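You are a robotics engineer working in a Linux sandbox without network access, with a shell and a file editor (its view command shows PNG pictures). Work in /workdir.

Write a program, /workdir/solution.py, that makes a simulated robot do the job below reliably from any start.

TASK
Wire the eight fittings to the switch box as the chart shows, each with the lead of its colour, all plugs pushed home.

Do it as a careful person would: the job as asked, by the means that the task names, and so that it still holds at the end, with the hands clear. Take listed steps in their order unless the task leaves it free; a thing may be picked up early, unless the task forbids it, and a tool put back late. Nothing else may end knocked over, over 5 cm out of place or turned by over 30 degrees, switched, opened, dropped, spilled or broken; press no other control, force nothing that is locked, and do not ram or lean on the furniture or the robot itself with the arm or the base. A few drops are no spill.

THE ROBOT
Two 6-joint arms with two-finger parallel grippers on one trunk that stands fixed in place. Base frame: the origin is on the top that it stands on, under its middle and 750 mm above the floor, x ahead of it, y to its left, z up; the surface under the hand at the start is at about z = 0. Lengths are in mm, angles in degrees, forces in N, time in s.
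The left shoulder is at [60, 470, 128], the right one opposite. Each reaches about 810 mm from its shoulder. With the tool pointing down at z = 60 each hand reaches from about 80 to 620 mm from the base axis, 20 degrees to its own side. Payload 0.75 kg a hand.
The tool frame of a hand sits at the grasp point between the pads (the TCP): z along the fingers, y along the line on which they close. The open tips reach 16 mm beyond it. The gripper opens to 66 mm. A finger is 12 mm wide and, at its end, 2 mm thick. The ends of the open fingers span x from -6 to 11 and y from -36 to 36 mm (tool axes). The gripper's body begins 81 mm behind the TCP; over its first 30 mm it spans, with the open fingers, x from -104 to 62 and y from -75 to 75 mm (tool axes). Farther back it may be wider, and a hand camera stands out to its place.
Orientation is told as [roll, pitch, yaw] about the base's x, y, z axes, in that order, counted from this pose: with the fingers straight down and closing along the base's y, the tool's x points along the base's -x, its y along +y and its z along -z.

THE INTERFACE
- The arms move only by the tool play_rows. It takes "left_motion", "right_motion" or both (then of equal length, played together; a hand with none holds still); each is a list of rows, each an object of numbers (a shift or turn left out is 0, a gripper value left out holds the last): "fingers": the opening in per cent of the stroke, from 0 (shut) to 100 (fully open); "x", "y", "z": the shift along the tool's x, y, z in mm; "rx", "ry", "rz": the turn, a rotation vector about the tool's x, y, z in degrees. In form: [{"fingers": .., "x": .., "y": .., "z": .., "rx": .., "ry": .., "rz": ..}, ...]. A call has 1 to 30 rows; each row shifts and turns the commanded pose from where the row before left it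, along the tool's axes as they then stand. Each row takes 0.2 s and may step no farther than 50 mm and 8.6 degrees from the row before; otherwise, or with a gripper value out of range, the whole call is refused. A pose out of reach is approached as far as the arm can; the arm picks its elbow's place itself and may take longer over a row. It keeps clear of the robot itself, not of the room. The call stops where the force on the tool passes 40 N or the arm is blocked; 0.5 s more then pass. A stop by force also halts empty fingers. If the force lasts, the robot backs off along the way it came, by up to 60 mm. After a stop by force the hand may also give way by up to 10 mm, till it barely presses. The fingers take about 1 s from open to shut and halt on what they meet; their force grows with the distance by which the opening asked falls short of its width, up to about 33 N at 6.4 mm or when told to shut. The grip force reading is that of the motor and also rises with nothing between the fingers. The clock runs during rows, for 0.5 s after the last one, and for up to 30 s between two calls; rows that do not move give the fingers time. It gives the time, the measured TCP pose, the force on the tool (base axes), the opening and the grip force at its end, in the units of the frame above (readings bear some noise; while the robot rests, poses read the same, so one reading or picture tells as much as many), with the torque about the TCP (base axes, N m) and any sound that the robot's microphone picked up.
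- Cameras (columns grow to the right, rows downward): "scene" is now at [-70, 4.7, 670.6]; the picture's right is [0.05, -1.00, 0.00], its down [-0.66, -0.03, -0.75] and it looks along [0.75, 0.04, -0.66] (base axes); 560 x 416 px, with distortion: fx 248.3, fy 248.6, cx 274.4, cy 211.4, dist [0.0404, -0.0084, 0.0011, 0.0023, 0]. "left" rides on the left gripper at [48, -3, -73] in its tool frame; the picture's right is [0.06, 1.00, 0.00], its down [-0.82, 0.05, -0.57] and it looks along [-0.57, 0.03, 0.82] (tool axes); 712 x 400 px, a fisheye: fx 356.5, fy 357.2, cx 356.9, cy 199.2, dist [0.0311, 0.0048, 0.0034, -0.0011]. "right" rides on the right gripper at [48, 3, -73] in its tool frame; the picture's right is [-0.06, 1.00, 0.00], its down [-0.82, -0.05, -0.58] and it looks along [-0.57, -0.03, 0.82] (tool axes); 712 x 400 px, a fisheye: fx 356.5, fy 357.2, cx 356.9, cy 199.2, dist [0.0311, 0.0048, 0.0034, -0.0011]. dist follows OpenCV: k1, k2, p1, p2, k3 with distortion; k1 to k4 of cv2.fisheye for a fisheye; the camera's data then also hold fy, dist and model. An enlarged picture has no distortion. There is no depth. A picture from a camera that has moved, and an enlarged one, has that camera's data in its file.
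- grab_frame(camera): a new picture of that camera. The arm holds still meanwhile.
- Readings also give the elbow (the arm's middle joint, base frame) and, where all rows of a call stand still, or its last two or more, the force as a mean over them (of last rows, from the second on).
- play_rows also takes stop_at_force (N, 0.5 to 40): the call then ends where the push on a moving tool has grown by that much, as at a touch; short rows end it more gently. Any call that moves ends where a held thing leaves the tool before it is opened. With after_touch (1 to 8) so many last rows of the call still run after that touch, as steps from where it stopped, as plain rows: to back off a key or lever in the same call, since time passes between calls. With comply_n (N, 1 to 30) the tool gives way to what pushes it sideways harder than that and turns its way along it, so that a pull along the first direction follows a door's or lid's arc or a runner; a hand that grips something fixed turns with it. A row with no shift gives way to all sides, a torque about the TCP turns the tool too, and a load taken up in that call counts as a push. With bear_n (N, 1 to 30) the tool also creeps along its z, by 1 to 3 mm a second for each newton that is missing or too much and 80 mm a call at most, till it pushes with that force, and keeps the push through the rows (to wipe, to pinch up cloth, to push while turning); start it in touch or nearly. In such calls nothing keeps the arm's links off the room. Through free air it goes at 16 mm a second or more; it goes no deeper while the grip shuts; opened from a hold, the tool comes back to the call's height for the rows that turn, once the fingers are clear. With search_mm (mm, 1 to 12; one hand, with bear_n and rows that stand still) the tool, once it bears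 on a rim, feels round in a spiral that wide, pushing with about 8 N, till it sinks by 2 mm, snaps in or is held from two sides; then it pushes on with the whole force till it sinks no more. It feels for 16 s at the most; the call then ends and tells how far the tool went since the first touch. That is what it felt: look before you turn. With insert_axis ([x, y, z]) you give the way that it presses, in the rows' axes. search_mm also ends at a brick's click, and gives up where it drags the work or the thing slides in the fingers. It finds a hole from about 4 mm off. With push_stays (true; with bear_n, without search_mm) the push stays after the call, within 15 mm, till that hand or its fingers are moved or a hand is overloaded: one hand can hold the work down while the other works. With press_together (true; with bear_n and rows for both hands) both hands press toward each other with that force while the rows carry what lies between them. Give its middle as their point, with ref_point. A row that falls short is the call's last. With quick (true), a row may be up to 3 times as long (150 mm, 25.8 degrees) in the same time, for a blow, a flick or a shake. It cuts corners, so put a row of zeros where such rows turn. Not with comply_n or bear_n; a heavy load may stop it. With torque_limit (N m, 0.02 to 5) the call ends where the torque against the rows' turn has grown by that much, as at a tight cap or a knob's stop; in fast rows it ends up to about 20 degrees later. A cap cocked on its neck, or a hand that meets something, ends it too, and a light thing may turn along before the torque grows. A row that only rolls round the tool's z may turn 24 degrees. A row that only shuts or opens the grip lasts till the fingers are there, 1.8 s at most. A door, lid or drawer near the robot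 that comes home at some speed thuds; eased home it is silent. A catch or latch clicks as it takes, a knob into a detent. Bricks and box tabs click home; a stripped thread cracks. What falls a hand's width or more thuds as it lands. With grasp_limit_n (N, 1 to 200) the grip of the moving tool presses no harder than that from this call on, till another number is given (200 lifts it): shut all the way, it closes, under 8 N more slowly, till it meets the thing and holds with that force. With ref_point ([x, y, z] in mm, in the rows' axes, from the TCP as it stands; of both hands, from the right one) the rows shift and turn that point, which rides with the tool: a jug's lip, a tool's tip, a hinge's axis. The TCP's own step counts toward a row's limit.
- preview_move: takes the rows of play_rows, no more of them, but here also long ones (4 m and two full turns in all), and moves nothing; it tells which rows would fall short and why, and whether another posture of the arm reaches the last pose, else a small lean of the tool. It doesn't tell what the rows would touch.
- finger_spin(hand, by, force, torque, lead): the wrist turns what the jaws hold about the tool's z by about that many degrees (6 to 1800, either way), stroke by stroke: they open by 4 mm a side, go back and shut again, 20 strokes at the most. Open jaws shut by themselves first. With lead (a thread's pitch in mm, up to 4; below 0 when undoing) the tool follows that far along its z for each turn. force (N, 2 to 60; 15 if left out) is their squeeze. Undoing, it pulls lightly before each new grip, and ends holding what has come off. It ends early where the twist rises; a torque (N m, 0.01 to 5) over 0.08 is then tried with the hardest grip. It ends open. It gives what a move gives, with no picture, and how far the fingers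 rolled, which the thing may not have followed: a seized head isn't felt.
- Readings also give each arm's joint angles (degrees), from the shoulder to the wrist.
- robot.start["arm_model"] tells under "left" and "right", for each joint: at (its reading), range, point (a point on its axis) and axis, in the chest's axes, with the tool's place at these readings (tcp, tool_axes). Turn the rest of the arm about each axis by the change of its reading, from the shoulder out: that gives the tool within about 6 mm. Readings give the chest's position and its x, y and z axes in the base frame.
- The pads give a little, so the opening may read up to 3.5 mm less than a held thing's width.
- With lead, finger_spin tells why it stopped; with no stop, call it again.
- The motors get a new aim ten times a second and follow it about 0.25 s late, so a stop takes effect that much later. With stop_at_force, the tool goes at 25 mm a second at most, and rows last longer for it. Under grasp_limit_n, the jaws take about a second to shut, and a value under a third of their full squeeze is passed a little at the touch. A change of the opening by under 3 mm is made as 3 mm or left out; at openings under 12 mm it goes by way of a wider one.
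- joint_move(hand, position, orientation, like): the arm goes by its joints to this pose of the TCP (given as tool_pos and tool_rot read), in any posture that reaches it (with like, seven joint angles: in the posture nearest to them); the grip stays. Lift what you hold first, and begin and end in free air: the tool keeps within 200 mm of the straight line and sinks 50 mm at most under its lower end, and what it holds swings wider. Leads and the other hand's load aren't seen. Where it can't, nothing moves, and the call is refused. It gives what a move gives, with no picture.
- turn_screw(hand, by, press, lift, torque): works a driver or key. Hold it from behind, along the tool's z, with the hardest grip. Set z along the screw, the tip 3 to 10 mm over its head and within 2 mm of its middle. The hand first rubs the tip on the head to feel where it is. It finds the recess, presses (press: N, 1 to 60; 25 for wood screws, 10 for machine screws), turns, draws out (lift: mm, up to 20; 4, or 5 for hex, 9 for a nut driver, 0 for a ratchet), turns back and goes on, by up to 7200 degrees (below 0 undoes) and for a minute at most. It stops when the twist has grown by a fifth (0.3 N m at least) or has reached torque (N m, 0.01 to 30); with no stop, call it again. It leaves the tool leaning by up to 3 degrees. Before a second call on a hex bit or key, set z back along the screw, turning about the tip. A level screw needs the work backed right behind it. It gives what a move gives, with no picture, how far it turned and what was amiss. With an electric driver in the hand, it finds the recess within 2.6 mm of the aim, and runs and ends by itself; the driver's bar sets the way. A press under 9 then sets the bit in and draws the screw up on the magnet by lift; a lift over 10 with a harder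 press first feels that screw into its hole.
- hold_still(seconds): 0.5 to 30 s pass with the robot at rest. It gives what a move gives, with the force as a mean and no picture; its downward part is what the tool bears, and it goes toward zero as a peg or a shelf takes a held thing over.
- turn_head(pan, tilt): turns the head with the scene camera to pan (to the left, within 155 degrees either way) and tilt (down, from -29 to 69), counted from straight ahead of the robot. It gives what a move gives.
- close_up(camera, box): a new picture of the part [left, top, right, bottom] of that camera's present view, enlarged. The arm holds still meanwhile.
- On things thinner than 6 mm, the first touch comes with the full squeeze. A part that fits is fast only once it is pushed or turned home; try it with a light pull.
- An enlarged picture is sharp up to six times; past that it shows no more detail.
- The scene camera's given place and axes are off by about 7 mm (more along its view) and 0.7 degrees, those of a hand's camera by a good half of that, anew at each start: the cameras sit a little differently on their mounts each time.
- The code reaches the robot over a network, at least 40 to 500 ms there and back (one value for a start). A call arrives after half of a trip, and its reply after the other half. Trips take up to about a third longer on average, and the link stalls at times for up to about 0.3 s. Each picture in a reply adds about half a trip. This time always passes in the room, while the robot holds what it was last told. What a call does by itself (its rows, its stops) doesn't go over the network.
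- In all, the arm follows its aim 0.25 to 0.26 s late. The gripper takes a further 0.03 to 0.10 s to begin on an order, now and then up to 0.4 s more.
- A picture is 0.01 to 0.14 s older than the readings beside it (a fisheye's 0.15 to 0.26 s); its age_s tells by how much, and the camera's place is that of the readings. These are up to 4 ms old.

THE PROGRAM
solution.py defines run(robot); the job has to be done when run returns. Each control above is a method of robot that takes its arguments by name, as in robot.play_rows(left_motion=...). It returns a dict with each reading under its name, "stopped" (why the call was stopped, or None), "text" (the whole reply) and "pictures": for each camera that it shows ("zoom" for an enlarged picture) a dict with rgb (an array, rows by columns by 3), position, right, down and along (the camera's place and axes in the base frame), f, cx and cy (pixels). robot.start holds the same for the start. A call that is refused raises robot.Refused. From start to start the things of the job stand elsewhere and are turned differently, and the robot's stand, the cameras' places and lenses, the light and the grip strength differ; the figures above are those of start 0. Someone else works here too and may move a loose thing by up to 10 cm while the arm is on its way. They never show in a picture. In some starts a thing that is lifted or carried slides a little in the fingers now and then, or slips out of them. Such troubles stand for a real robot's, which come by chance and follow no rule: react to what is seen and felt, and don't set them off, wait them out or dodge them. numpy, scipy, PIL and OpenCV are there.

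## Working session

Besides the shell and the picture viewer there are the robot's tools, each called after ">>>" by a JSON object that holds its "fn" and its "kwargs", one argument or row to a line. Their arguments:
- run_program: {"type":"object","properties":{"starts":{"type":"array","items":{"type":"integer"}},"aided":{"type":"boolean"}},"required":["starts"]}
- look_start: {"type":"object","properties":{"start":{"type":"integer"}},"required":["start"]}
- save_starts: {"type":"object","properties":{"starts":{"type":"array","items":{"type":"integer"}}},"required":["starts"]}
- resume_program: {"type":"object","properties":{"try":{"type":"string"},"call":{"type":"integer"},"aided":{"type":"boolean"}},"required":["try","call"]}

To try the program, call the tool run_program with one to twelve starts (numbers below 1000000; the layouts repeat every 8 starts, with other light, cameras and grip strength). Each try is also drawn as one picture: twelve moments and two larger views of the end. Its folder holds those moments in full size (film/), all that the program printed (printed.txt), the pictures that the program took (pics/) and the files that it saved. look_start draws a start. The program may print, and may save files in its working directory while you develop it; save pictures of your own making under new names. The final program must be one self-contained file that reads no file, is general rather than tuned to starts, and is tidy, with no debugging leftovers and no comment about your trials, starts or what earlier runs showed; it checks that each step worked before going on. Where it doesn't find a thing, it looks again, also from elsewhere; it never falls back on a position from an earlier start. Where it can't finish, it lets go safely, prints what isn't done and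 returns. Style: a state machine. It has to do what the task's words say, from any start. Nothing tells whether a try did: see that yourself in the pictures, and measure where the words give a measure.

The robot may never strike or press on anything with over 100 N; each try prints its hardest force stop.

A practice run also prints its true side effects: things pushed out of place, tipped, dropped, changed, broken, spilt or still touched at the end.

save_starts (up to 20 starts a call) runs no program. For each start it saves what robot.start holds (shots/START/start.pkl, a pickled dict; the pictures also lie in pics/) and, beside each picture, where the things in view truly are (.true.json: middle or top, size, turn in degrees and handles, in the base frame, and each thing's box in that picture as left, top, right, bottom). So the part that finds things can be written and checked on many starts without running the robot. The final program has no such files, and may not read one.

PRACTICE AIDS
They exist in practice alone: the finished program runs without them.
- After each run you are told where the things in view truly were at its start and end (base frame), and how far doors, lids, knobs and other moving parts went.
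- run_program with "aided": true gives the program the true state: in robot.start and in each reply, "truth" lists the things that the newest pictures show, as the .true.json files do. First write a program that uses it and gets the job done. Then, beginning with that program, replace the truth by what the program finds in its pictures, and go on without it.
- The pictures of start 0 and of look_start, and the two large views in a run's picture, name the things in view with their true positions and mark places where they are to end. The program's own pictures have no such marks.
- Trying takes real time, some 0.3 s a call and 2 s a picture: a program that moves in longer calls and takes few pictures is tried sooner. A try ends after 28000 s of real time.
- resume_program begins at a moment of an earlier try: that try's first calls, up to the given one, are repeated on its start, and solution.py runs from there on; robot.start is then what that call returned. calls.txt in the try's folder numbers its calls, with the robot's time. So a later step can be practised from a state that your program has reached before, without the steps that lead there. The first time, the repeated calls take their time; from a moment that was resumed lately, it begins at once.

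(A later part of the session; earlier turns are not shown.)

```bash
cd /workdir && cat src/j_job.py
```

```text
# ---------------------------------------------------------------- the job

HOME_WITHIN = 1.5
DETOUR = 25  # the cost of setting a plug down in a rail to take it anew
RELAY = 5  # the cost of passing a plug from arm to arm by way of its fitting's socket
PATIENCE = 10  # troubles with one plug


class Plug:
    """One end of a lead. Its place is a key of HOLES, or None while it is not known to stand in one."""

    def __init__(self, colour, place, goal):
        self.colour, self.place, self.goal = colour, place, goal
        self.pose = upright(HOLES[place], 90 * place[0])
        self.partner, self.troubles, self.tried = None, 0, []

    def __str__(self):
        return f"the {self.colour.lower()} plug for {self.goal}"

    @property
    def home(self):
        return self.place == self.goal and self.pose[2, 3] < SOCKETS[self.goal][2] + HOME_WITHIN


class Job:
    """The state machine: each state does one step and returns the next state."""

    def __init__(self, robot):
        self.robot = robot
        self.arms = {side: Arm(robot, side) for side in SIDES}
        self.arm = self.arms["left"]
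        self.plugs, self.plug, self.held = [], None, None
        self.unchecked, self.restarts = [], 0

    # Getting ready

    def park(self, arm):
        start = inverse(arm.base) @ arm.hand
        above = arm.highest(arm.hand, max(0, 330 - start[2, 3]))
        arm.go(above, arm.base @ pose([300, 400 * SIDES[arm.side], 330], from_angles([0, 0, 0])), pace=45)

    def use(self, arm):
        if arm is not self.arm:
            self.park(self.arm)
        self.arm = arm
        return arm

    def scene_zoom(self, point, half):
        """An enlarged picture from the head of what lies round a point of the base frame."""
        middle = self.head.project(point)
        box = np.clip(np.r_[middle - half, middle + half], 0, np.tile(self.head.grey.shape[::-1], 2))
        return View(self.robot.close_up(camera="scene", box=[int(v) for v in box])["pictures"]["zoom"])

    def find_board(self):
        for arm in self.arms.values():
            self.park(arm)
        self.robot.turn_head(pan=0, tilt=48)
        self.head = View(self.robot.grab_frame(camera="scene")["pictures"]["scene"])
        for y in (0, 200, -200):
            middle = np.array([480.0, y, PANEL_Z])
            board = board_in(self.scene_zoom(middle, np.array([95, 70])), middle)
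            if board is not None:
                for arm in self.arms.values():
                    arm.base = inverse(board)
                return self.find_leads
        raise Trouble("the board is not to be seen")

    def board_from_head(self, middle, half):
        """An enlarged picture from the head of a part of the board, with its pose in the board's frame."""
        board = inverse(self.arm.base)
        view = self.scene_zoom(carried(board, middle), half)
        places, pixels = agreeing_marks(view.within(board), 40)
        for radius in (6, 3):
            board = refitted(view, board, places, pixels, [20, 20, 20, 2, 2, 2])
            places, pixels = near_marks(view.within(board), radius)
        return view.within(board)

    def find_leads(self):
        view = self.board_from_head(PANEL_Z * UP, np.array([100, 60]))
        self.racked = {hole: top_colour(view, pose(place)) / white_in(view) for hole, place in RAILS.items()}
        return self.calibrate

    def look(self, wide=0):
        view = self.arm.picture()
        self.marks = self.arm.fix(view, wide)
        return view

    def calibrate(self):
        for side in ("right", "left"):
            arm, s, views, wide = self.use(self.arms[side]), SIDES[side], [], 50
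            for x, y, z, tilt, azimuth in ((-60, 130, 190, 0, -45), (0, 130, 150, -10, -70), (-60, 200, 140, 0, -90),
                                           (30, 100, 130, -25, -50), (0, 330, 140, 0, -70)):
                arm.go(pose([x, y * s, z], from_angles([0, tilt, azimuth * s])), pace=40, fingers=66)
                views.append(self.look(wide))
                wide = wide if not self.marks else 30 if wide > 30 else 0
            shift, score = fingertip_shift(views[0], np.max([view.grey for view in views], 0), arm.mount)
            if wide or score < 0.8:
                raise Trouble(f"the {side} camera does not find its bearings")
            arm.mount, arm.flange = pose(-shift) @ arm.mount, arm.flange @ pose(shift)
            arm.white = white_in(views[1])
        return self.read_chart

    def read_chart(self):
        chart = Chart()
        for attempt, y in enumerate((40, 170, -90, 100, -30, 260, -180, 40)):
            if chart.pose is None:
                aim = carried(self.arm.base, [200, y, chart.MIDDLE_Z])
            else:
                aim = chart.middle(chart.unread()[-1]) + [0, (0, 30, -30)[attempt % 3], 0]
            arm = self.use(self.arms["left" if carried(inverse(self.arm.base), aim)[1] > -80 else "right"])
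            arm.go(arm.seeing(aim, -162 * SIDES[arm.side], 350, 15, arm.mount[:3, 2]), pace=45)
            view = self.look()
            if chart.pose is None:
                chart.find(view, aim)
            if chart.pose is not None:
                chart.read(view)
            if not chart.unread():
                self.arms["left"].chart = self.arms["right"].chart = chart
                arm.go(pose([0, 200 * SIDES[arm.side], 200], from_angles([0, 0, -80 * SIDES[arm.side]])), pace=45)
                return self.order_leads
        raise Trouble("the chart cannot be read")

    def order_leads(self):
        places = list(self.racked)
        colours = [colour for colour in COLOURS for _ in range(2)]
        misfits = np.array([unlike(list(self.racked.values()), colour) for colour in colours])
        holes = [places[k] for k in linear_sum_assignment(misfits)[1]]
        leads = []
        for number, colour, fitting in self.arm.chart.lines():
            first, second = sorted(holes[colours.index(colour):][:2], key=lambda hole: length(RAILS[hole] - SOCKETS[fitting]))
            lead = Plug(colour, first, fitting), Plug(colour, second, number)
            lead[0].partner, lead[1].partner = lead[::-1]
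            leads.append(lead)
        self.plugs = [plug for lead in sorted(leads, key=urgency) for plug in lead]
        return self.choose

    # Deciding

    def choose(self):
        waiting = [plug for plug in self.plugs if not plug.home and plug.troubles < PATIENCE]
        if waiting:
            self.plug = waiting[0]
            return self.plan
        return self.inspect if self.unchecked else self.finish

    def planner(self, arm, plug):
        return Planner(arm, [other.pose for other in self.plugs if other is not plug])

    def free_rails(self):
        """The rails' holes that the plug may be put in, each with a cost for how often that was tried."""
        taken = [plug.place for plug in self.plugs if plug is not self.plug]
        return {hole: 4 * self.plug.tried.count(hole) for hole in RAILS if hole not in taken}

    def straight_way(self, arm, plug, socket, other):
        """The cost and the hold for taking a plug to a socket in one go."""
        planner = self.planner(arm, plug)
        holds = UPRIGHT_HOLDS if plug.place else ALL_HOLDS
        return planner.taking(plug.pose, holds, lambda grasp, bound: planner.seating(grasp, socket, other, bound)[0])

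    def best_way(self, arm):
        """The cost and the hold for taking the plug to its socket, or else to a rail."""
        plug, planner, holes = self.plug, self.planner(arm, self.plug), self.free_rails()
        way = self.straight_way(arm, plug, plug.goal, plug.partner.goal)
        if way[0] < DETOUR:
            return way
        cost, grasp = planner.taking(plug.pose, ALL_HOLDS, lambda grasp, bound: carried(grasp, PINCH)[2] - 15
                                     + planner.standing(grasp, holes, plug.partner.pose[:3, 3], min(bound, 60))[0])
        return min(way, (cost + DETOUR, grasp), key=lambda way: way[0])

    def plan(self):
        """Picks the arm. Where neither does well, the lead's ends swap, and the one in the fitting moves on to the box."""
        plug, partner, arms = self.plug, self.plug.partner, sorted(self.arms.values(), key=lambda arm: arm is not self.arm)
        cost, arm = min(((self.best_way(arm)[0] + 3 * (arm is not self.arm), arm) for arm in arms), key=lambda way: way[0])
        if cost > RELAY and partner.home and partner.goal in FITTINGS and plug.place != plug.goal and not partner.tried[2:]:
            swapped = sum(min(self.straight_way(arm, a, b.goal, a.goal)[0] for arm in arms) for a, b in ((plug, partner), (partner, plug)))
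            if swapped + RELAY < cost:
                plug.goal, partner.goal = partner.goal, plug.goal
                self.plug = partner
                return self.plan
        self.use(arm)
        return self.locate

    # Looking for a plug

    def view_of(self, point, azimuth, distance=150, half=90):
        self.arm.go(self.arm.seeing(point, azimuth * SIDES[self.arm.side], distance), pace=40, fingers=66)
        return self.arm.zoom(self.look(), point, half)

    def stands(self, plug):
        """Whether a plug stands in its hole; looks from more sides while its pose is in doubt."""
        zooms, hole = [], HOLES[plug.place]
        for azimuth in (-80, -20, -130):
            zooms.append(self.view_of(hole + 16 * UP, azimuth))
            found, score = standing_plug(zooms, plug.colour, hole)
            plain = score > 0.78 and lean_of(found) < 8 and (plug.place in RAILS or found[2, 3] < hole[2] + HOME_WITHIN)
            if plain or score > 0.62 and len(zooms) > 1:
                plug.pose = found
                return True
        return False

    def lies_near(self, plug, middle):
        """Whether a plug that is astray is found near a place."""
        zooms, others = [], [other.pose for other in self.plugs if other is not plug and other.place]
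        for azimuth in (-80, -20, -130):
            zooms.append(without(self.view_of(middle, azimuth, 160, 115), others))
            if len(zooms) > 1:
                found, score = loose_plug(zooms, plug.colour, middle)
                if score > 0.7:
                    hole = min(HOLES, key=lambda hole: length(HOLES[hole] - found[:3, 3]))
                    plug.pose, plug.place = found, hole if length(HOLES[hole] - found[:3, 3]) < 3 and lean_of(found) < 20 else None
                    return True
        return False

    def locate(self):
        plug = self.plug
        if not (plug.place and self.stands(plug)):
            plug.place = None
            if not self.lies_near(plug, carried(plug.pose, MIDDLE)):
                return self.search
        return self.choose if plug.home else self.grasp

    def search(self):
        """Looks over all that the plug's cable lets it reach, from where it was last seen outward."""
        plug, last = self.plug, np.r_[self.plug.pose[:2, 3], 35]
        others = [other.pose for other in self.plugs if other is not plug and other.place]
        tiles = [np.array([x, y, 35.0]) for x in (-125, 0, 125) for y in range(-375, 376, 125)]
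        for tile in sorted([last, *tiles], key=lambda tile: length(tile - last)):
            if length(tile - plug.partner.pose[:3, 3]) < 370:
                arm = self.use(min(self.arms.values(), key=lambda arm: length(tile - arm.shoulder) - 150 * (arm is self.arm)))
                zoom = without(self.view_of(tile, -80 + 25 * (plug.troubles % 3 - 1), 270, 115), others)
                if any(self.lies_near(plug, place) for place in sightings(zoom, plug.colour, tile)[:2]):
                    return self.choose
        plug.troubles += 3
        raise Trouble(f"{plug} is not to be found")

    # Moving a plug

    def measure(self):
        """Looks at how the plug lies in the hand, and gives its pose on the board."""
        arm, plug, best = self.arm, self.plug, (None, 0)
        view = self.look()
        expected = arm.hand @ self.held
        for half, swing in ((75, 24), (110, 60)):
            if best[1] < 0.74 and arm.width > 9:
                zoom = arm.zoom(view, carried(expected, 9 * UP), half)
                best = max(best, held_plug(zoom, plug.colour, expected, arm.hand, swing), key=lambda fit: fit[1])
        if best[1] < 0.5:
            raise Trouble(f"{plug} is not seen in the hand")
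        plug.pose, self.held = best[0], inverse(arm.hand) @ best[0]
        return plug.pose

    def grasp(self):
        arm, plug = self.arm, self.plug
        grasp = self.best_way(arm)[1]
        if grasp is None:
            raise Trouble(f"{plug} cannot be taken as it lies")
        hand = plug.pose @ grasp
        pinched = carried(hand, PINCH)
        arm.go(raised(hand, 45), raised(hand, 24), fingers=OPENING)
        arm.trim(PINCH, pinched, 1.5)
        arm.go(hand, pace=8)
        arm.trim(PINCH, pinched, 1.2)
        if not 10.5 < arm.grip(0) < 15:
            raise Trouble(f"the fingers did not close on {plug}")
        self.held, self.misses = inverse(arm.hand) @ plug.pose, 0
        return self.lift

    def lift(self):
        """Draws the plug out of its hole."""
        arm, plug = self.arm, self.plug
        start = arm.hand[2, 3]
        if plug.place in SOCKETS:
            for force in (8, 14, 20, 26):
                if arm.hand[2, 3] < start + 7:
                    arm.press(carried(self.held, TIP), -8, -force)
            arm.relax()
        arm.go(arm.highest(arm.hand, max(0, start + 16 - arm.hand[2, 3])), pace=5)
        self.measure()
        if plug.place and plug.pose[2, 3] < HOLES[plug.place][2] + 7:
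            raise Trouble(f"{plug} does not come out")
        plug.place = None
        return self.carry

    def carry(self):
        """Takes the plug over its socket or, where the hold does not do for that, over a rail."""
        arm, plug, planner, grasp = self.arm, self.plug, self.planner(self.arm, self.plug), inverse(self.held)
        (cost, self.end), self.hole = planner.seating(grasp, plug.goal, plug.partner.goal), plug.goal
        cost += 4 * self.misses
        if cost > DETOUR:
            other = planner.standing(grasp, self.free_rails(), plug.partner.pose[:3, 3])
            if other[0] + DETOUR < cost:
                _, self.hole, self.end = other
        if self.end is None:
            raise Trouble(f"{plug} cannot be set down as it is held")
        if length((plug.pose - self.end)[:2, 3]) > 15 or length(gap(plug.pose, self.end)[3:]) > 20:
            height = 105 if plug.partner.place in SOCKETS else 80
            over = arm.highest(self.end @ grasp, height - self.end[2, 3])
            arm.go(arm.highest(arm.hand, height - plug.pose[2, 3]), over, pace=20)
            self.measure()
            if length(gap(inverse(grasp), self.held)[3:]) > 8:
                return self.carry
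        return self.stand if self.hole in RAILS else self.sweep if self.misses > 1 else self.enter

    def hover(self, aside=(0, 0, 0)):
        """Brings the pin's tip just over the hole and gives the tip's place in the hand."""
        for _ in range(3):
            shift = HOLES[self.hole] + 6 * UP + aside - carried(self.end, TIP)
            self.arm.go(pose(shift) @ self.end @ inverse(self.held), pace=8)
            if length(gap(self.measure(), self.end)[3:5]) < 2.5:
                break
        return carried(self.held, TIP)

    def push(self, depth, force):
        tip = carried(self.held, TIP)
        self.arm.press(tip, max(0, carried(self.arm.hand, tip)[2] - HOLES[self.hole][2] + depth), force)

    def sweep(self):
        """Strokes away from the socket with the pin, to move off any cable that lies in the way."""
        arm, socket = self.arm, SOCKETS[self.hole]
        for azimuth in np.arange(0, 360, 90) + 45 * (len(self.plug.tried) % 2 == 0):
            tip = self.hover(3 * direction(azimuth))
            arm.sink(tip, socket[2])
            start = raised(arm.hand, socket[2] - 1.5 - carried(arm.hand, tip)[2])
            arm.go(pose(16 * direction(azimuth)) @ start, pace=3)
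            arm.go(raised(arm.hand, 8), pace=4)
        return self.enter

    def enter(self):
        """Sets the pin on the socket and pushes lightly, to see whether it goes in straight."""
        plug, socket = self.plug, SOCKETS[self.hole]
        aim = socket + (self.misses > 2) * 1.0 * direction(135 * len(plug.tried))
        plug.tried.append(self.hole)
        for _ in range(4):
            if length(self.arm.land(self.hover(), aim)[:2]) < 1.3:
                break
        self.push(4.5, 9)
        found = self.measure()
        if carried(found, TIP)[2] > socket[2] - 2.4 or lean_of(found) > 3.6 + 0.5 * self.misses:
            self.misses += 1
            return self.lift
        plug.place = self.hole
        return self.seat

    def seat(self):
        arm, plug = self.arm, self.plug
        for force in (16, 20, 24):
            self.push(PIN_LENGTH, force)
            if "snap" in arm.reply["text"]:
                break
        arm.relax()
        self.measure()
        if plug.home:
            return self.release
        self.misses += 2
        plug.troubles += 1
        return self.lift

    def stand(self):
        """Sets the pin in a rail's hole and rights the plug there, which swings it in the fingers."""
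        arm, plug, hole = self.arm, self.plug, RAILS[self.hole]
        plug.tried.append(self.hole)
        arm.land(self.hover(), hole)
        hand, grasp, lean = arm.hand, inverse(self.held), np.cross(self.end[:3, 2], UP)
        steps = [swung(self.end, TIP, share * lean_of(self.end) * unit(lean)) for share in np.linspace(0, 1, 6)]
        depths = np.linspace(4, PIN_LENGTH, 6)
        arm.go(*(pivoted(hand, grasp, pose(hole - depth * UP - carried(step, TIP)) @ step) for step, depth in zip(steps, depths)), pace=3)
        self.held = inverse(arm.hand) @ pose(hole, steps[-1][:3, :3])
        found = self.measure()
        if length(found[:3, 3] - hole) > 5 or lean_of(found) > 18:
            plug.troubles += 1
            return self.lift
        plug.place = self.hole
        return self.release

    def release(self):
        arm, plug = self.arm, self.plug
        arm.grip(OPENING - 2)
        self.held = None
        arm.go(arm.highest(arm.hand, 45), pace=10)
        self.unchecked = list(self.plugs)
        return self.locate

    # Ending

    def inspect(self):
        """Looks at a plug once more, after all have been moved."""
        plug = self.plug = min(self.unchecked, key=lambda plug: length(plug.pose[:3, 3] - self.arm.hand[:3, 3])
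                               + 1e3 * (plug.pose[1, 3] * SIDES[self.arm.side] < 0))
        self.unchecked.remove(plug)
        if plug.home:
            self.use(self.arms["left" if plug.pose[1, 3] > 0 else "right"])
            if not self.stands(plug):
                plug.place = None
        return self.choose

    def recover(self):
        """Lets go and backs off; what was being done is taken up anew."""
        arm, plug = self.arm, self.plug
        if plug is None:
            self.restarts += 1
            return self.find_board if self.restarts < 3 else self.finish
        plug.troubles += 1
        if self.held is not None:
            plug.pose, self.held = arm.hand @ self.held, None
            plug.pose[2, 3] = min(plug.pose[2, 3], 40)
        arm.relax()
        arm.grip(OPENING)
        arm.move(arm.highest(arm.hand, 50), pace=10)
        return self.choose

    def finish(self):
        self.park(self.arm)
        for plug in self.plugs:
            if not plug.home:
                print(f"not done: {plug} is not home")

    def work(self):
        state = self.find_board
        while state:
            try:
                state = state()
            except Trouble as trouble:
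                print(f"{state.__name__}: {trouble}")
                state = self.recover
```

```bash
cd /workdir && cat dev/log.py dev/x6.py dev/mock.py dev/mock_extra.py dev/mc_plan.py dev/brief.py dev/lib.py dev/show2.py; ls runs | tail -20
```

```text
import pickle, time, functools
np.set_printoptions(precision=1,suppress=True,linewidth=200)
LOG=[]; OUT=open('log.txt','w'); NOW={'state':'','job':None}
def say(*a): print(*a,file=OUT); OUT.flush()
def _wrap(owner,name,after):
    f=owner[name] if isinstance(owner,dict) else getattr(owner,name)
    @functools.wraps(f)
    def g(*a,**k):
        r=f(*a,**k)
        try: after(r,*a,**k)
        except Exception as e: say('LOGERR',name,repr(e))
        return r
    owner.__setitem__(name,g) if isinstance(owner,dict) else setattr(owner,name,g)
def sm(v): return v if v is None or isinstance(v,dict) else {**v.__dict__,'rgb':cv2.imencode('.png',v.rgb.astype(np.uint8),[cv2.IMWRITE_PNG_COMPRESSION,1])[1],'grey':0}
def _pic(v,a):
    for e in LOG[-14:]: e[3],e[4]=sm(e[3]),sm(e[4])
    LOG.append([NOW['state'],a.hand,a.mount,v,None,None]); NOW['h']=a.hand
def _fix(n,a,v,wide=0): LOG[-1][1]=a.hand; say('    [%d] marks'%(len(LOG)-1),n,'corr',gap(NOW['h'],a.hand))
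def _zoom(z,a,*r):
    if LOG[-1][4] is not None: LOG.append(list(LOG[-1]))
    LOG[-1][4]=z
def _fit(kind):
    def f(r,z,c,P,*a):
        T=r[0]; zs=z if isinstance(z,list) else [z]
        for e in LOG[-len(zs):]: e[5]=T
        sh=top_colour(zs[-1],T)/zs[-1].white; u={k:float(unlike(sh,k)) for k in COLOURS}
        say('    [%d] plug %.2f'%(len(LOG)-1,r[1]),T[:3,3],np.degrees(T[:2,2]),kind,'lean %.0f boot %.0f'%(lean_of(T),heading(T[:3,0])),*(('off',(inverse(P)@T)[:3,3],turn_of((inverse(P)@T)[:3,:3]),'hold',carried(inverse(T)@a[0],PINCH),'%.0f'%lean_of(-inverse(T)@a[0])) if kind=='held' else ('col %.2f %s'%(u[c],'' if min(u,key=u.get)==c else min(u,key=u.get)),)))
    return f
def _send(r,a,rows,**k):
    x=[l[:110] for l in r['text'].split('\n') if l and not l.startswith(('left','right','chest','head','time','stops so'))]
    if x or r['stopped']: say('    !!',r['time'],r['stopped'],x)
def _st(tag): return lambda r,a,*x,**k: say('   ',tag,'t',a.reply['time'],a.hand[:3,3],to_angles(a.hand[:3,:3]),'F',a.reply[a.side+'_wrist_force'],'w',a.width,'' if r is None else '%.1f'%r,*(('cmd %.0f'%x[2],'tip',carried(a.hand,x[0])) if tag=='press' else ()))
def _way(r,j,arm):
    if r[1] is None: say('    way',arm.side,'none')
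    else: say('    way',arm.side,'%.1f'%r[0],to_angles(r[1][:3,:3]),'h %.0f'%carried(r[1],PINCH)[2])
_wrap(Arm,'picture',_pic); _wrap(Arm,'fix',_fix); _wrap(Arm,'zoom',_zoom); _wrap(Arm,'send',_send)
for _n in ('grip','press','trim'): _wrap(Arm,_n,_st(_n))
def _sink(r,a,p,h): say('    sink %.1f'%h,carried(a.hand,p),'F',a.reply[a.side+'_wrist_force'])
def _land(r,a,p,pl): say('    land',r)
def _carry(r,j): say('    end',j.hole,'boot %.0f lean %.0f'%(heading(j.end[:3,0]),lean_of(j.end)),'want %.0f'%cable_azimuth(j.plug.goal,j.plug.partner.goal)[0],'spare %.0f'%j.arm.spare(j.end@inverse(j.held)))
_wrap(Arm,'sink',_sink); _wrap(Arm,'land',_land); _wrap(Job,'best_way',_way); _wrap(Job,'carry',_carry)
def _ord(r,j): B=inverse(j.arm.base); C=B@j.arm.chart.pose; say('    board',B[:3,3],'%.1f'%heading(B[:3,0]),'chart',C[:3,3],'%.1f'%(heading(C[:3,1])-90))
_wrap(Job,'order_leads',_ord)
for _n in ('held','standing','loose'): _wrap(globals(),_n+'_plug',_fit(_n))
_wrap(globals(),'sightings',lambda r,z,c,m:say('    [%d] sightings'%(len(LOG)-1),m,r[:3]))
def _state(name):
    f=getattr(Job,name)
    @functools.wraps(f)
    def g(self):
        NOW['state']=name; p=self.plug
        if name not in('choose',): say(name,'t',max(a.reply['time'] for a in self.arms.values()),*((p.colour,p.place,'->',p.goal,self.arm.side) if p and name in('locate','search') and not (p.home and NOW.get('prev')=='release') else ()))
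        NOW['prev']=name
        try: return f(self)
        except Trouble as e: say('  TROUBLE',e); raise
    setattr(Job,name,g)
def dump():
    pickle.dump([(t,h,m,sm(v),sm(z),T) for t,h,m,v,z,T in LOG],open('log.pkl','wb'))
def overview(self):
    a=self.arm; s=1 if self.plug.pose[1,3]>0 else -1; a.move(a.highest(a.hand,40),a.seeing(np.array([0,150*s,30]),-90*SIDES[a.side],270,0,(-0.42,0,0.9)),pace=45,fingers=66); NOW['state']='overview'; self.look()
def guarded(f):
    import traceback
    try: f()
    except Exception as e: say(traceback.format_exc()); print('CRASH',repr(e)[:200],traceback.extract_tb(e.__traceback__)[-1].lineno)
    finally: dump()
STATES='find_board find_leads calibrate read_chart order_leads choose plan locate search grasp lift carry sweep enter seat stand release inspect recover finish'.split()

_rel=Job.release
def release(self):
    r=_rel(self)
    if self.plug.partner.home and self.plug.home: overview(self)
    return r
Job.release=release
_rec=Job.recover
def recover(self):
    r=_rec(self)
    if self.plug and self.held is None: overview(self)
    return r
Job.recover=recover
for _n in STATES: _state(_n)
def run(robot): guarded(Job(robot).work)
"""Kinematic dry run: python3 dev/mock.py start [start ...]"""
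import sys,os,pickle,runpy,traceback
os.chdir('/workdir/tmp')
src=open('/workdir/solution.py').read()
B={0:(510.5,97.6,.9),1:(460,25,0),2:(465.5,48.8,2.6),3:(462,31.2,1.1),4:(460,25,0),5:(460,25,0),6:(466,9.7,1.1),7:(466.5,49.1,.9)}
exec(src)
class Mock:
    class Refused(Exception): pass
    def __init__(s,k):
        s.start=pickle.load(open(f'/workdir/shots/{k}/start.pkl','rb')); s.r=dict(s.start); s.r['text']=''; s.arm={d:Arm(s,d) for d in SIDES}; s.k=k; s.low=[]
    def play_rows(s,**k):
        for d in SIDES:
            a=s.arm[d]
            for row in k.get(d+'_motion',[]):
                v=np.array([row.get(n,0) for n in('x','y','z','rx','ry','rz')]); assert length(v[:3])<=50 and length(v[3:])<=8.6
                T=a.read@pose(v[:3],turn(v[3:])); q=a.chain.solve(T,a.q)
                if q is None: print('  mock: unreachable',T[:3,3]); continue
                a.chart=CH; c=a.clearance(T)
                if c<45: s.low.append((NOW['state'],round(c)))
                a.q,a.read=q,T; s.r['time']=round(s.r['time']+.2,1)
                if 'fingers' in row: s.r[d+'_gripper_width']=max(row['fingers']*.66,12.5)
            s.r[d+'_tool_pos']=a.read[:3,3]; s.r[d+'_tool_rot']=to_angles(a.read[:3,:3]); s.r[d+'_joint angles']=np.insert(a.q,2,0)
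        s.r['time']=round(s.r['time']+.8,1); return dict(s.r)
    def turn_head(s,**k): return s.r
    def hold_still(s,**k): return s.r
    def grab_frame(s,camera): return s.start
    def close_up(s,camera,box): return {'pictures':{'zoom':s.start['pictures'][camera]}}
Arm.play=lambda s,q:(np.zeros(6),np.zeros(6))
Arm.fix=lambda s,v,wide=0:10
def _press(s,p,d,f): s.move(raised(s.hand,-d)); s.reply['text']='snap'
Arm.press=_press
_wrap(Arm,'press',_st('press'))
_init=Job.__init__
def init(s,r): _init(s,r); NOW['job']=s
Job.__init__=init
held_plug=lambda z,c,P,*a,**k:(P,1.0)
def standing_plug(zs,c,place):
    p=NOW['job'].plug; h=heading(p.pose[:3,0])
    if p.place in RAILS and p.partner.place in SOCKETS: h=heading([np.sign(p.partner.pose[0,3]-place[0]),.27*p.place[0]])
    return upright(place,h),1.0
loose_plug=lambda zs,c,m:(NOW['job'].plug.pose,1.0)
white_in=lambda v:np.full(3,200.)
top_colour=lambda v,P:np.array(COLOURS[NOW['job'].plug.colour])*200
for _n in ('held','standing','loose'): _wrap(globals(),_n+'_plug',_fit(_n))
fingertip_shift=lambda *a:(np.zeros(3),1)
dump=lambda:0
if os.path.exists('/workdir/dev/mock_extra.py'): exec(open('/workdir/dev/mock_extra.py').read())
for k in map(int,sys.argv[1:]):
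    BB=eval(os.environ['B']) if 'B' in os.environ else B[k%8]; board_in=lambda *a:upright([*BB[:2],0],BB[2])
    CH=Chart(); CH.pose=pose([200,CY,138],turn([0,60,0])); m=Mock(k); print('start',k); run(m); print('  time',m.r['time'],'low',{t:min(c for u,c in m.low if u==t) for t,_ in m.low})
_R={'ORANGE':(-1,0),'BROWN':(-1,2),'GREY':(-1,4),'PURPLE':(-1,6),'BLUE':(1,0),'WHITE':(1,2),'YELLOW':(1,4),'RED':(1,6)}
def find_leads(self):
    self.racked={(s,k+j):np.array(COLOURS[c]) for c,(s,k) in _R.items() for j in (0,1)}; return self.calibrate
Job.find_leads=find_leads
CY=float(os.environ.get('CY',140))
def _find(self,view,near): self.pose=inverse(board_in())@pose([200,CY,138],turn([0,60,0]))
def _read(self,view):
    col=self.unread()[-1]
    for line,row in enumerate([('1','PURPLE','SOUNDER'),('2','BLUE','CAMERA'),('3','BROWN','BILGE PUMP'),('4','YELLOW','BLOWER'),('5','ORANGE','HORN'),('6','WHITE','STERN LIGHT'),('7','GREY','BOW LIGHT'),('8','RED','RADIO')]): self.scores[col,line,self.COLUMNS[col].index(row[col])]=1
Chart.find=_find; Chart.read=_read
import sys,os,pickle,time
exec(open('/workdir/dev/lib.py').read())
class R0:
    def __init__(s,k): s.start=pickle.load(open(f'/workdir/shots/{k}/start.pkl','rb'))
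rng=np.random.default_rng(1)
for k,B,C in ((4,(460,25,0),(205,19,4)),(0,(510.5,97.6,.9),(221,49,-11))):
    j=Job(R0(k)); ch=Chart(); Bi=inverse(upright([*B[:2],0],B[2])); ch.pose=Bi@pose([C[0],C[1],138],turn(C[2]*UP)@turn([0,60,0]))
    for a in j.arms.values(): a.base=Bi; a.chart=ch
    A=Plug('RED',(1,6),'RADIO'); Bp=Plug('RED',(1,7),'8'); A.partner,Bp.partner=Bp,A; j.plugs=[A,Bp]; j.plug=Bp; res=[]; t0=time.time()
    for n in range(int(sys.argv[1])):
        s=rng.choice([-1,1]); A.place=A.goal='RADIO' if s>0 else 'HORN'; Bp.goal='8' if s>0 else '5'; A.pose=upright(SOCKETS[A.goal],90*s); Bp.place=None
        xy=np.array([rng.uniform(-140,140),s*rng.uniform(30,300)]); az=rng.uniform(0,360)
        R=turn(az*UP)@turn([rng.choice([-1,1])*rng.choice([90,90,70,50]),0,0]); P=pose(np.r_[xy,0]-R@MIDDLE,R)
        pts=carried(P,[[0,0,z] for z in (2,12,22)]+[[18,0,12],[0,0,-8]]); rad=np.array([7,7,7,3,2])
        P[2,3]+=max(BLOCKS[np.all(np.abs(p[:2]-BLOCKS[:,:2])<BLOCKS[:,2:4]+r*.7,1),4].max()+r-p[2] for p,r in zip(pts,rad)); Bp.pose=P
        c,g=min((j.best_way(a) for a in j.arms.values()),key=lambda w:w[0]); res.append(c)
        if c>80: print('  no',xy.round(),'z %.0f lean %.0f pin az %.0f'%(carried(P,MIDDLE)[2],lean_of(P),heading(-P[:3,2])),'%.0f'%c)
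    print(k,np.sort(res).round(),'%.1fs'%((time.time()-t0)/len(res)))
import sys,re
for d in sys.argv[1:]:
    print('==',d); line=''; last=''; st=''; ways={}; insp=[]
    for l in open(d+'/log.txt'):
        l=l.rstrip()
        if re.match('[a-z_]+ t ',l): st=l.split()[0]; tm=l.split()[2]
        if l.startswith('locate') and '->' not in l: st='release'
        elif l.startswith('sweep'): line+=' SWEEP'
        elif 'sightings' in l: line+=' '+re.sub(r'array|\.\d*| +','',l.replace('sightings','S'))
        elif 'DROP' in l or 'TRUTH' in l: line+=' '+l.strip()
        elif l.startswith(('locate','search')):
            if line: print(line)
            line=re.sub(r' t | ->',' ',l).replace('locate ','').replace('left','L').replace('right','R')
        elif ' plug ' in l and '[' in l and line:
            m=re.search(r'\[(\d+)\] plug (\S+) \[(.*?)\] .* lean (\S+) boot (\S+)',l); p=[float(x) for x in m[3].split()]; col=re.search(r'col (\S+) ?(\S*)',l)
            odd=' COL%s%s'%(col[1],col[2]) if col and col[2] else ''
            if st in('locate','search'): line+=' #%s %s z%.0f l%s b%s'%(m[1],m[2],p[2],m[4],m[5])+odd
            elif st=='inspect': insp.append('%.1f'%p[2]+('(#%s %s)'%(m[1],m[2]) if float(m[2])<.8 else '')+odd)
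            else:
                o=re.search(r'off \[(.*?)\] \[(.*?)\]',l)
                if st in('seat','release','stand') or (st=='enter' and prev=='press'): line+=' z%.1f'%p[2]+('/l%s'%m[4] if int(m[4])>2 else '')
                if float(m[2])<.72: line+=' (#%s %s %s)'%(m[1],st,m[2])
                if o and st!='stand':
                    a,r=[max(abs(float(x)) for x in g.split()) for g in o.groups()]
                    if a>3.5 or r>7: line+=' (#%s %s moved %.0fmm %.0fdeg)'%(m[1],st,a,r)
            prev='plug'
        elif ' way ' in l and st=='grasp': m=re.search(r'way \S+ (\S+) \[(.*)\]',l); line+=' c%s t%s'%(m[1],m[2].split()[1].rstrip('.')) if m else ' noway'
        elif '    end ' in l: m=re.search(r'end (.*) boot (\S+) lean (\S+) want (\S+)',l); line+=' e%s'%m[2]+('/%s'%m[4] if abs(int(m[2])-int(m[4]))>5 else '')+(' RAIL%s l%s'%(m[1],m[3]) if '(' in m[1] else '')
        elif ' land ' in l: v=[float(x) for x in re.search(r'\[(.*)\]',l)[1].split()]; line+=' k%.1f'%(v[0]**2+v[1]**2)**.5
        elif 'press t' in l: line+=' P%.0f'%float(re.search(r'F \[(.*?)\]',l)[1].split(',')[2]); prev='press'
        elif '!!' in l: line+=' *' if l.endswith("['heard: snap']") else ' '+l.strip()[:110]
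        elif 'TROUBLE' in l or 'LOGERR' in l or 'Error' in l: line+=l
    print(line); print('inspect',*insp,'end',tm)
import glob,sys,pickle,os,time
sys.path.insert(0,'/workdir/dev')
for _f in sorted(glob.glob('/workdir/src/[a-y]_*.py')): exec(compile(open(_f).read(),_f,'exec'))
from mont import mont
np.set_printoptions(precision=2,suppress=True,linewidth=200)
def asview(d):
    if not d: return None
    v=View.__new__(View); v.__dict__.update(d); v.rgb=(cv2.imdecode(v.rgb,1) if v.rgb.ndim<3 else v.rgb).astype(np.float32); v.grey=v.rgb.mean(2); return v
def bgr(v): return np.ascontiguousarray(v.rgb[...,::-1]).clip(0,255).astype(np.uint8)
def dots(im,px,col=(0,0,255),r=1):
    for p in np.asarray(px).reshape(-1,2):
        if np.all(np.abs(p)<5000): cv2.circle(im,tuple(np.round(p*8).astype(int)),r*8,col,-1,cv2.LINE_AA,3)
def scatter(x,y,c,label='',size=420):
    x,y,c=map(np.asarray,(x,y,c)); im=np.full((size,size,3),255,np.uint8)
    lo=np.array([x.min(),y.min()]); hi=np.array([x.max(),y.max()]); lo,hi=lo-.07*(hi-lo),hi+.07*(hi-lo)
    P=lambda a,b:(int((a-lo[0])/(hi[0]-lo[0])*size),int(size-(b-lo[1])/(hi[1]-lo[1])*size))
    for k in (0,1):
        st=min([s for s in (.1,.2,.5,1,2,5,10,20,50,100) if (hi[k]-lo[k])/s<11])
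        for v in np.arange(np.ceil(lo[k]/st)*st,hi[k],st):
            a,b=(P(v,lo[1]),P(v,hi[1])) if k==0 else (P(lo[0],v),P(hi[0],v)); cv2.line(im,a,b,(215,215,215)); cv2.putText(im,'%g'%round(v,2),(a[0]+1,a[1]-3),0,.35,(0,0,0))
    col=cv2.applyColorMap(((c-c.min())/(np.ptp(c)+1e-9)*255).astype(np.uint8),cv2.COLORMAP_JET)[:,0]
    for a,b,k in zip(x,y,col): cv2.circle(im,P(a,b),3,k.tolist(),-1,cv2.LINE_AA)
    cv2.putText(im,label+' c:%.1f..%.1f'%(c.min(),c.max()),(30,14),0,.45,(0,0,0)); return im
# python3 dev/show2.py kind scale ncols run:ids[,ids] ...
exec(open('/workdir/dev/lib.py').read())
kind=sys.argv[1]; sc=float(sys.argv[2]); nc=int(sys.argv[3]); ims=[];labs=[]
for a in sys.argv[4:]:
    r,ids=a.split(':'); log=pickle.load(open(glob.glob('/workdir/runs/%s'%r)[0]+'/log.pkl','rb'))
    for t in ids.split(','):
      for i,(tag,hand,mount,v,z,T) in enumerate(log):
        if t in (tag,str(i)):
            w=asview(z if kind=='z' else v)
            if w is None: continue
            im=bgr(w)
            if T is not None and kind!='c':
                dots(im,w.project(carried(T,[[6*np.cos(a),6*np.sin(a),24] for a in np.arange(0,6.28,.26)])),r=2 if kind=='z' else 1); dots(im,w.project(carried(T,[[d,0,12] for d in range(8,30,2)])),(0,255,0),2 if kind=='z' else 1)
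            if kind=='c': im=im[20:300,200:512]
            if kind=='t': im=w.sample(w.rgb,grid([0,150*np.sign(hand[1,3]),36],(420,420),1))[...,::-1].clip(0,255).astype(np.uint8)
            ims.append(cv2.resize(im,None,fx=sc,fy=sc,interpolation=cv2.INTER_AREA)); labs.append('%s %d %s'%(r[-1],i,tag))
mont(ims,nc,labels=labs)
019_start3
019_start4
019_start5
019_start7
020_start2
020_start3
020_start4
020_start5
021_start2
021_start3
021_start4
021_start5
022_start10
022_start14
022_start16
022_start9
023_start11
023_start12
023_start17
023_start24
```

```bash
cd /workdir && ls runs/023_start24 runs/023_start24/film | head -40; python3 dev/brief.py runs/023_start24 | cut -c1-260
```

```text
runs/023_start24:
calls.txt
film
film.png
log.pkl
log.txt
pics
printed.txt
solution.py

runs/023_start24/film:
00_0s.png
01_34s.png
02_85s.png
03_124s.png
04_201s.png
05_283s.png
06_442s.png
07_610s.png
08_760s.png
09_892s.png
10_1099s.png
11_1269s.png
== runs/023_start24
50.4 WHITE (1, 2)  STERN LIGHT L #12 0.98 z25 l0 b90 c0.0 t0 e110 k0.1 P10 z41.8 * P16 z36.6 z37.6
90.2 WHITE (1, 3)  6 L #19 0.95 z26 l13 b162 #20 0.85 z26 l14 b162 c0.5 t-10 e114 k0.9 P8 z40.7 * P16 z36.4 z36.8
140.4 YELLOW (1, 5)  BLOWER L #28 0.98 z25 l1 b90 c2.4 t-25 e86/66 k0.2 P10 z41.2 * P15 z36.3 z36.7
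182.9 YELLOW (1, 4)  4 L #35 0.98 z26 l16 b16 #36 0.84 z26 l16 b17 c1.0 t0 e78 k1.8 k0.4 P12 z40.9 * P18 z36.3 z36.6
249.4 BLUE (1, 1)  CAMERA L #46 0.99 z25 l0 b90 c0.0 t0 e62 k0.1 P12 z41.1 * P17 z36.3 z37.1
292.1 BLUE (1, 0)  2 L #53 0.93 z25 l0 b16 c0.7 t0 e86 k0.1 P7 z42.0 * P13 z36.4 z37.3
339.4 RED (1, 6)  RADIO L #61 0.94 z25 l0 b90 c0.0 t0 e110 k1.4 k0.2 P8 z41.8 * P14 z36.1 z36.5
388.2 RED (1, 7)  8 L #70 0.95 z25 l0 b163 c2.1 t-25 e104 k0.4 P11 z41.0 * P17 z36.6/l3 z36.9/l3
446.6 BROWN (-1, 3)  BILGE PUMP R #78 0.85 z24 l0 b-91 c14.9 t-45 e-130/-66 k0.4 P10 z41.4 * P15 z36.4 z36.4
494.8 BROWN (-1, 2)  3 R #85 0.87 z27 l16 b-17 #86 0.80 z27 l15 b-17 c5.0 t-40 e-80 k0.7 P9 z41.8 P14 * P16 z36.4 z36.3
549.4 GREY (-1, 4)  BOW LIGHT R #94 0.89 z24 l0 b-90 c0.5 t-10 e-94 k0.7 P15 z40.4 * P19 z36.1 z36.6
602.8 GREY BOW LIGHT  7 L #101 0.94 z36 l1 b-94 c5.1 t-35 P-9 !! 622.6 None ['heard: pop'] P-1 e-94 k0.3 P11 z41.3 * P16 z36.5 z33.5
658.9 GREY (-1, 5)  BOW LIGHT R #108 0.83 z24 l1 b164 c1.1 t-20 e-94 k0.2 P9 z41.8 * P15 z36.4 z36.7
710.5 ORANGE (-1, 1)  HORN R #116 0.91 z26 l0 b-83 c1.0 t-20 e-118 k0.2 P12 z40.9 * P16 z36.5/l3 z36.9/l3
751.3 ORANGE (-1, 0)  5 R #123 0.80 z25 l1 b-20 c7.6 t-45 e-113 k1.3 P14 z41.7/l6 e-113 k1.3 k2.6 k0.7 P8 z42.1 P15 * P18 z36.8 z36.5 (#135 release 0.69)
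844.9 PURPLE (-1, 6)  SOUNDER R #137 0.95 z24 l1 b-90 c4.8 t-35 e-94/-66 k0.5 P9 z41.8 P16 P18 P21 z39.5 P-2 e-94/-66 k0.9 P9 z41.7 P17 P18 P21 z39.6 P-1 e-90/-66 RAIL(-1, 6) l0 z38.3 k1.1 z25.1
952.2 PURPLE (-1, 6)  SOUNDER R #151 0.92 z25 l1 b-96 c4.8 t-35 e-94/-66 k0.5 P9 z41.7 P17 P17 P20 z39.9 P-2 e-94/-66 k1.4 k0.9 P10 z41.4 P18 P18 P20 z39.1 P-2 e-90/-66 RAIL(-1, 5) l0 z39.1 k1.5 z25.3
1059.9 PURPLE (-1, 5)  SOUNDER R #166 0.84 z28 l32 b-85 #167 0.75 z29 l33 b-84 c29.6 t-70 (#168 lift moved 2mm 8deg) e-90/-66 RAIL(-1, 4) l0 z40.4 k0.7 z24.9
1101.0 PURPLE (-1, 4)  SOUNDER R #172 0.91 z25 l6 b-51 c4.8 t-35 e-82/-66 k0.1 P7 z41.2 P15 P16 P17 z40.0 P-0 e-82/-66 k1.1 P13 z40.8 P17 * P16 z36.4 z35.0
1173.8 PURPLE (-1, 7)  1 R #183 0.95 z23 l0 b-161 c3.2 t-35 (#185 carry moved 1mm 7deg) e-88 k0.8 P9 z40.9 * P14 z36.1 z36.2
inspect 36.6 35.9 36.4 36.4 36.5 36.7 36.3 36.9 36.7 37.5 37.2 36.4 37.2 36.8 37.0 37.2 end 1264.3
```

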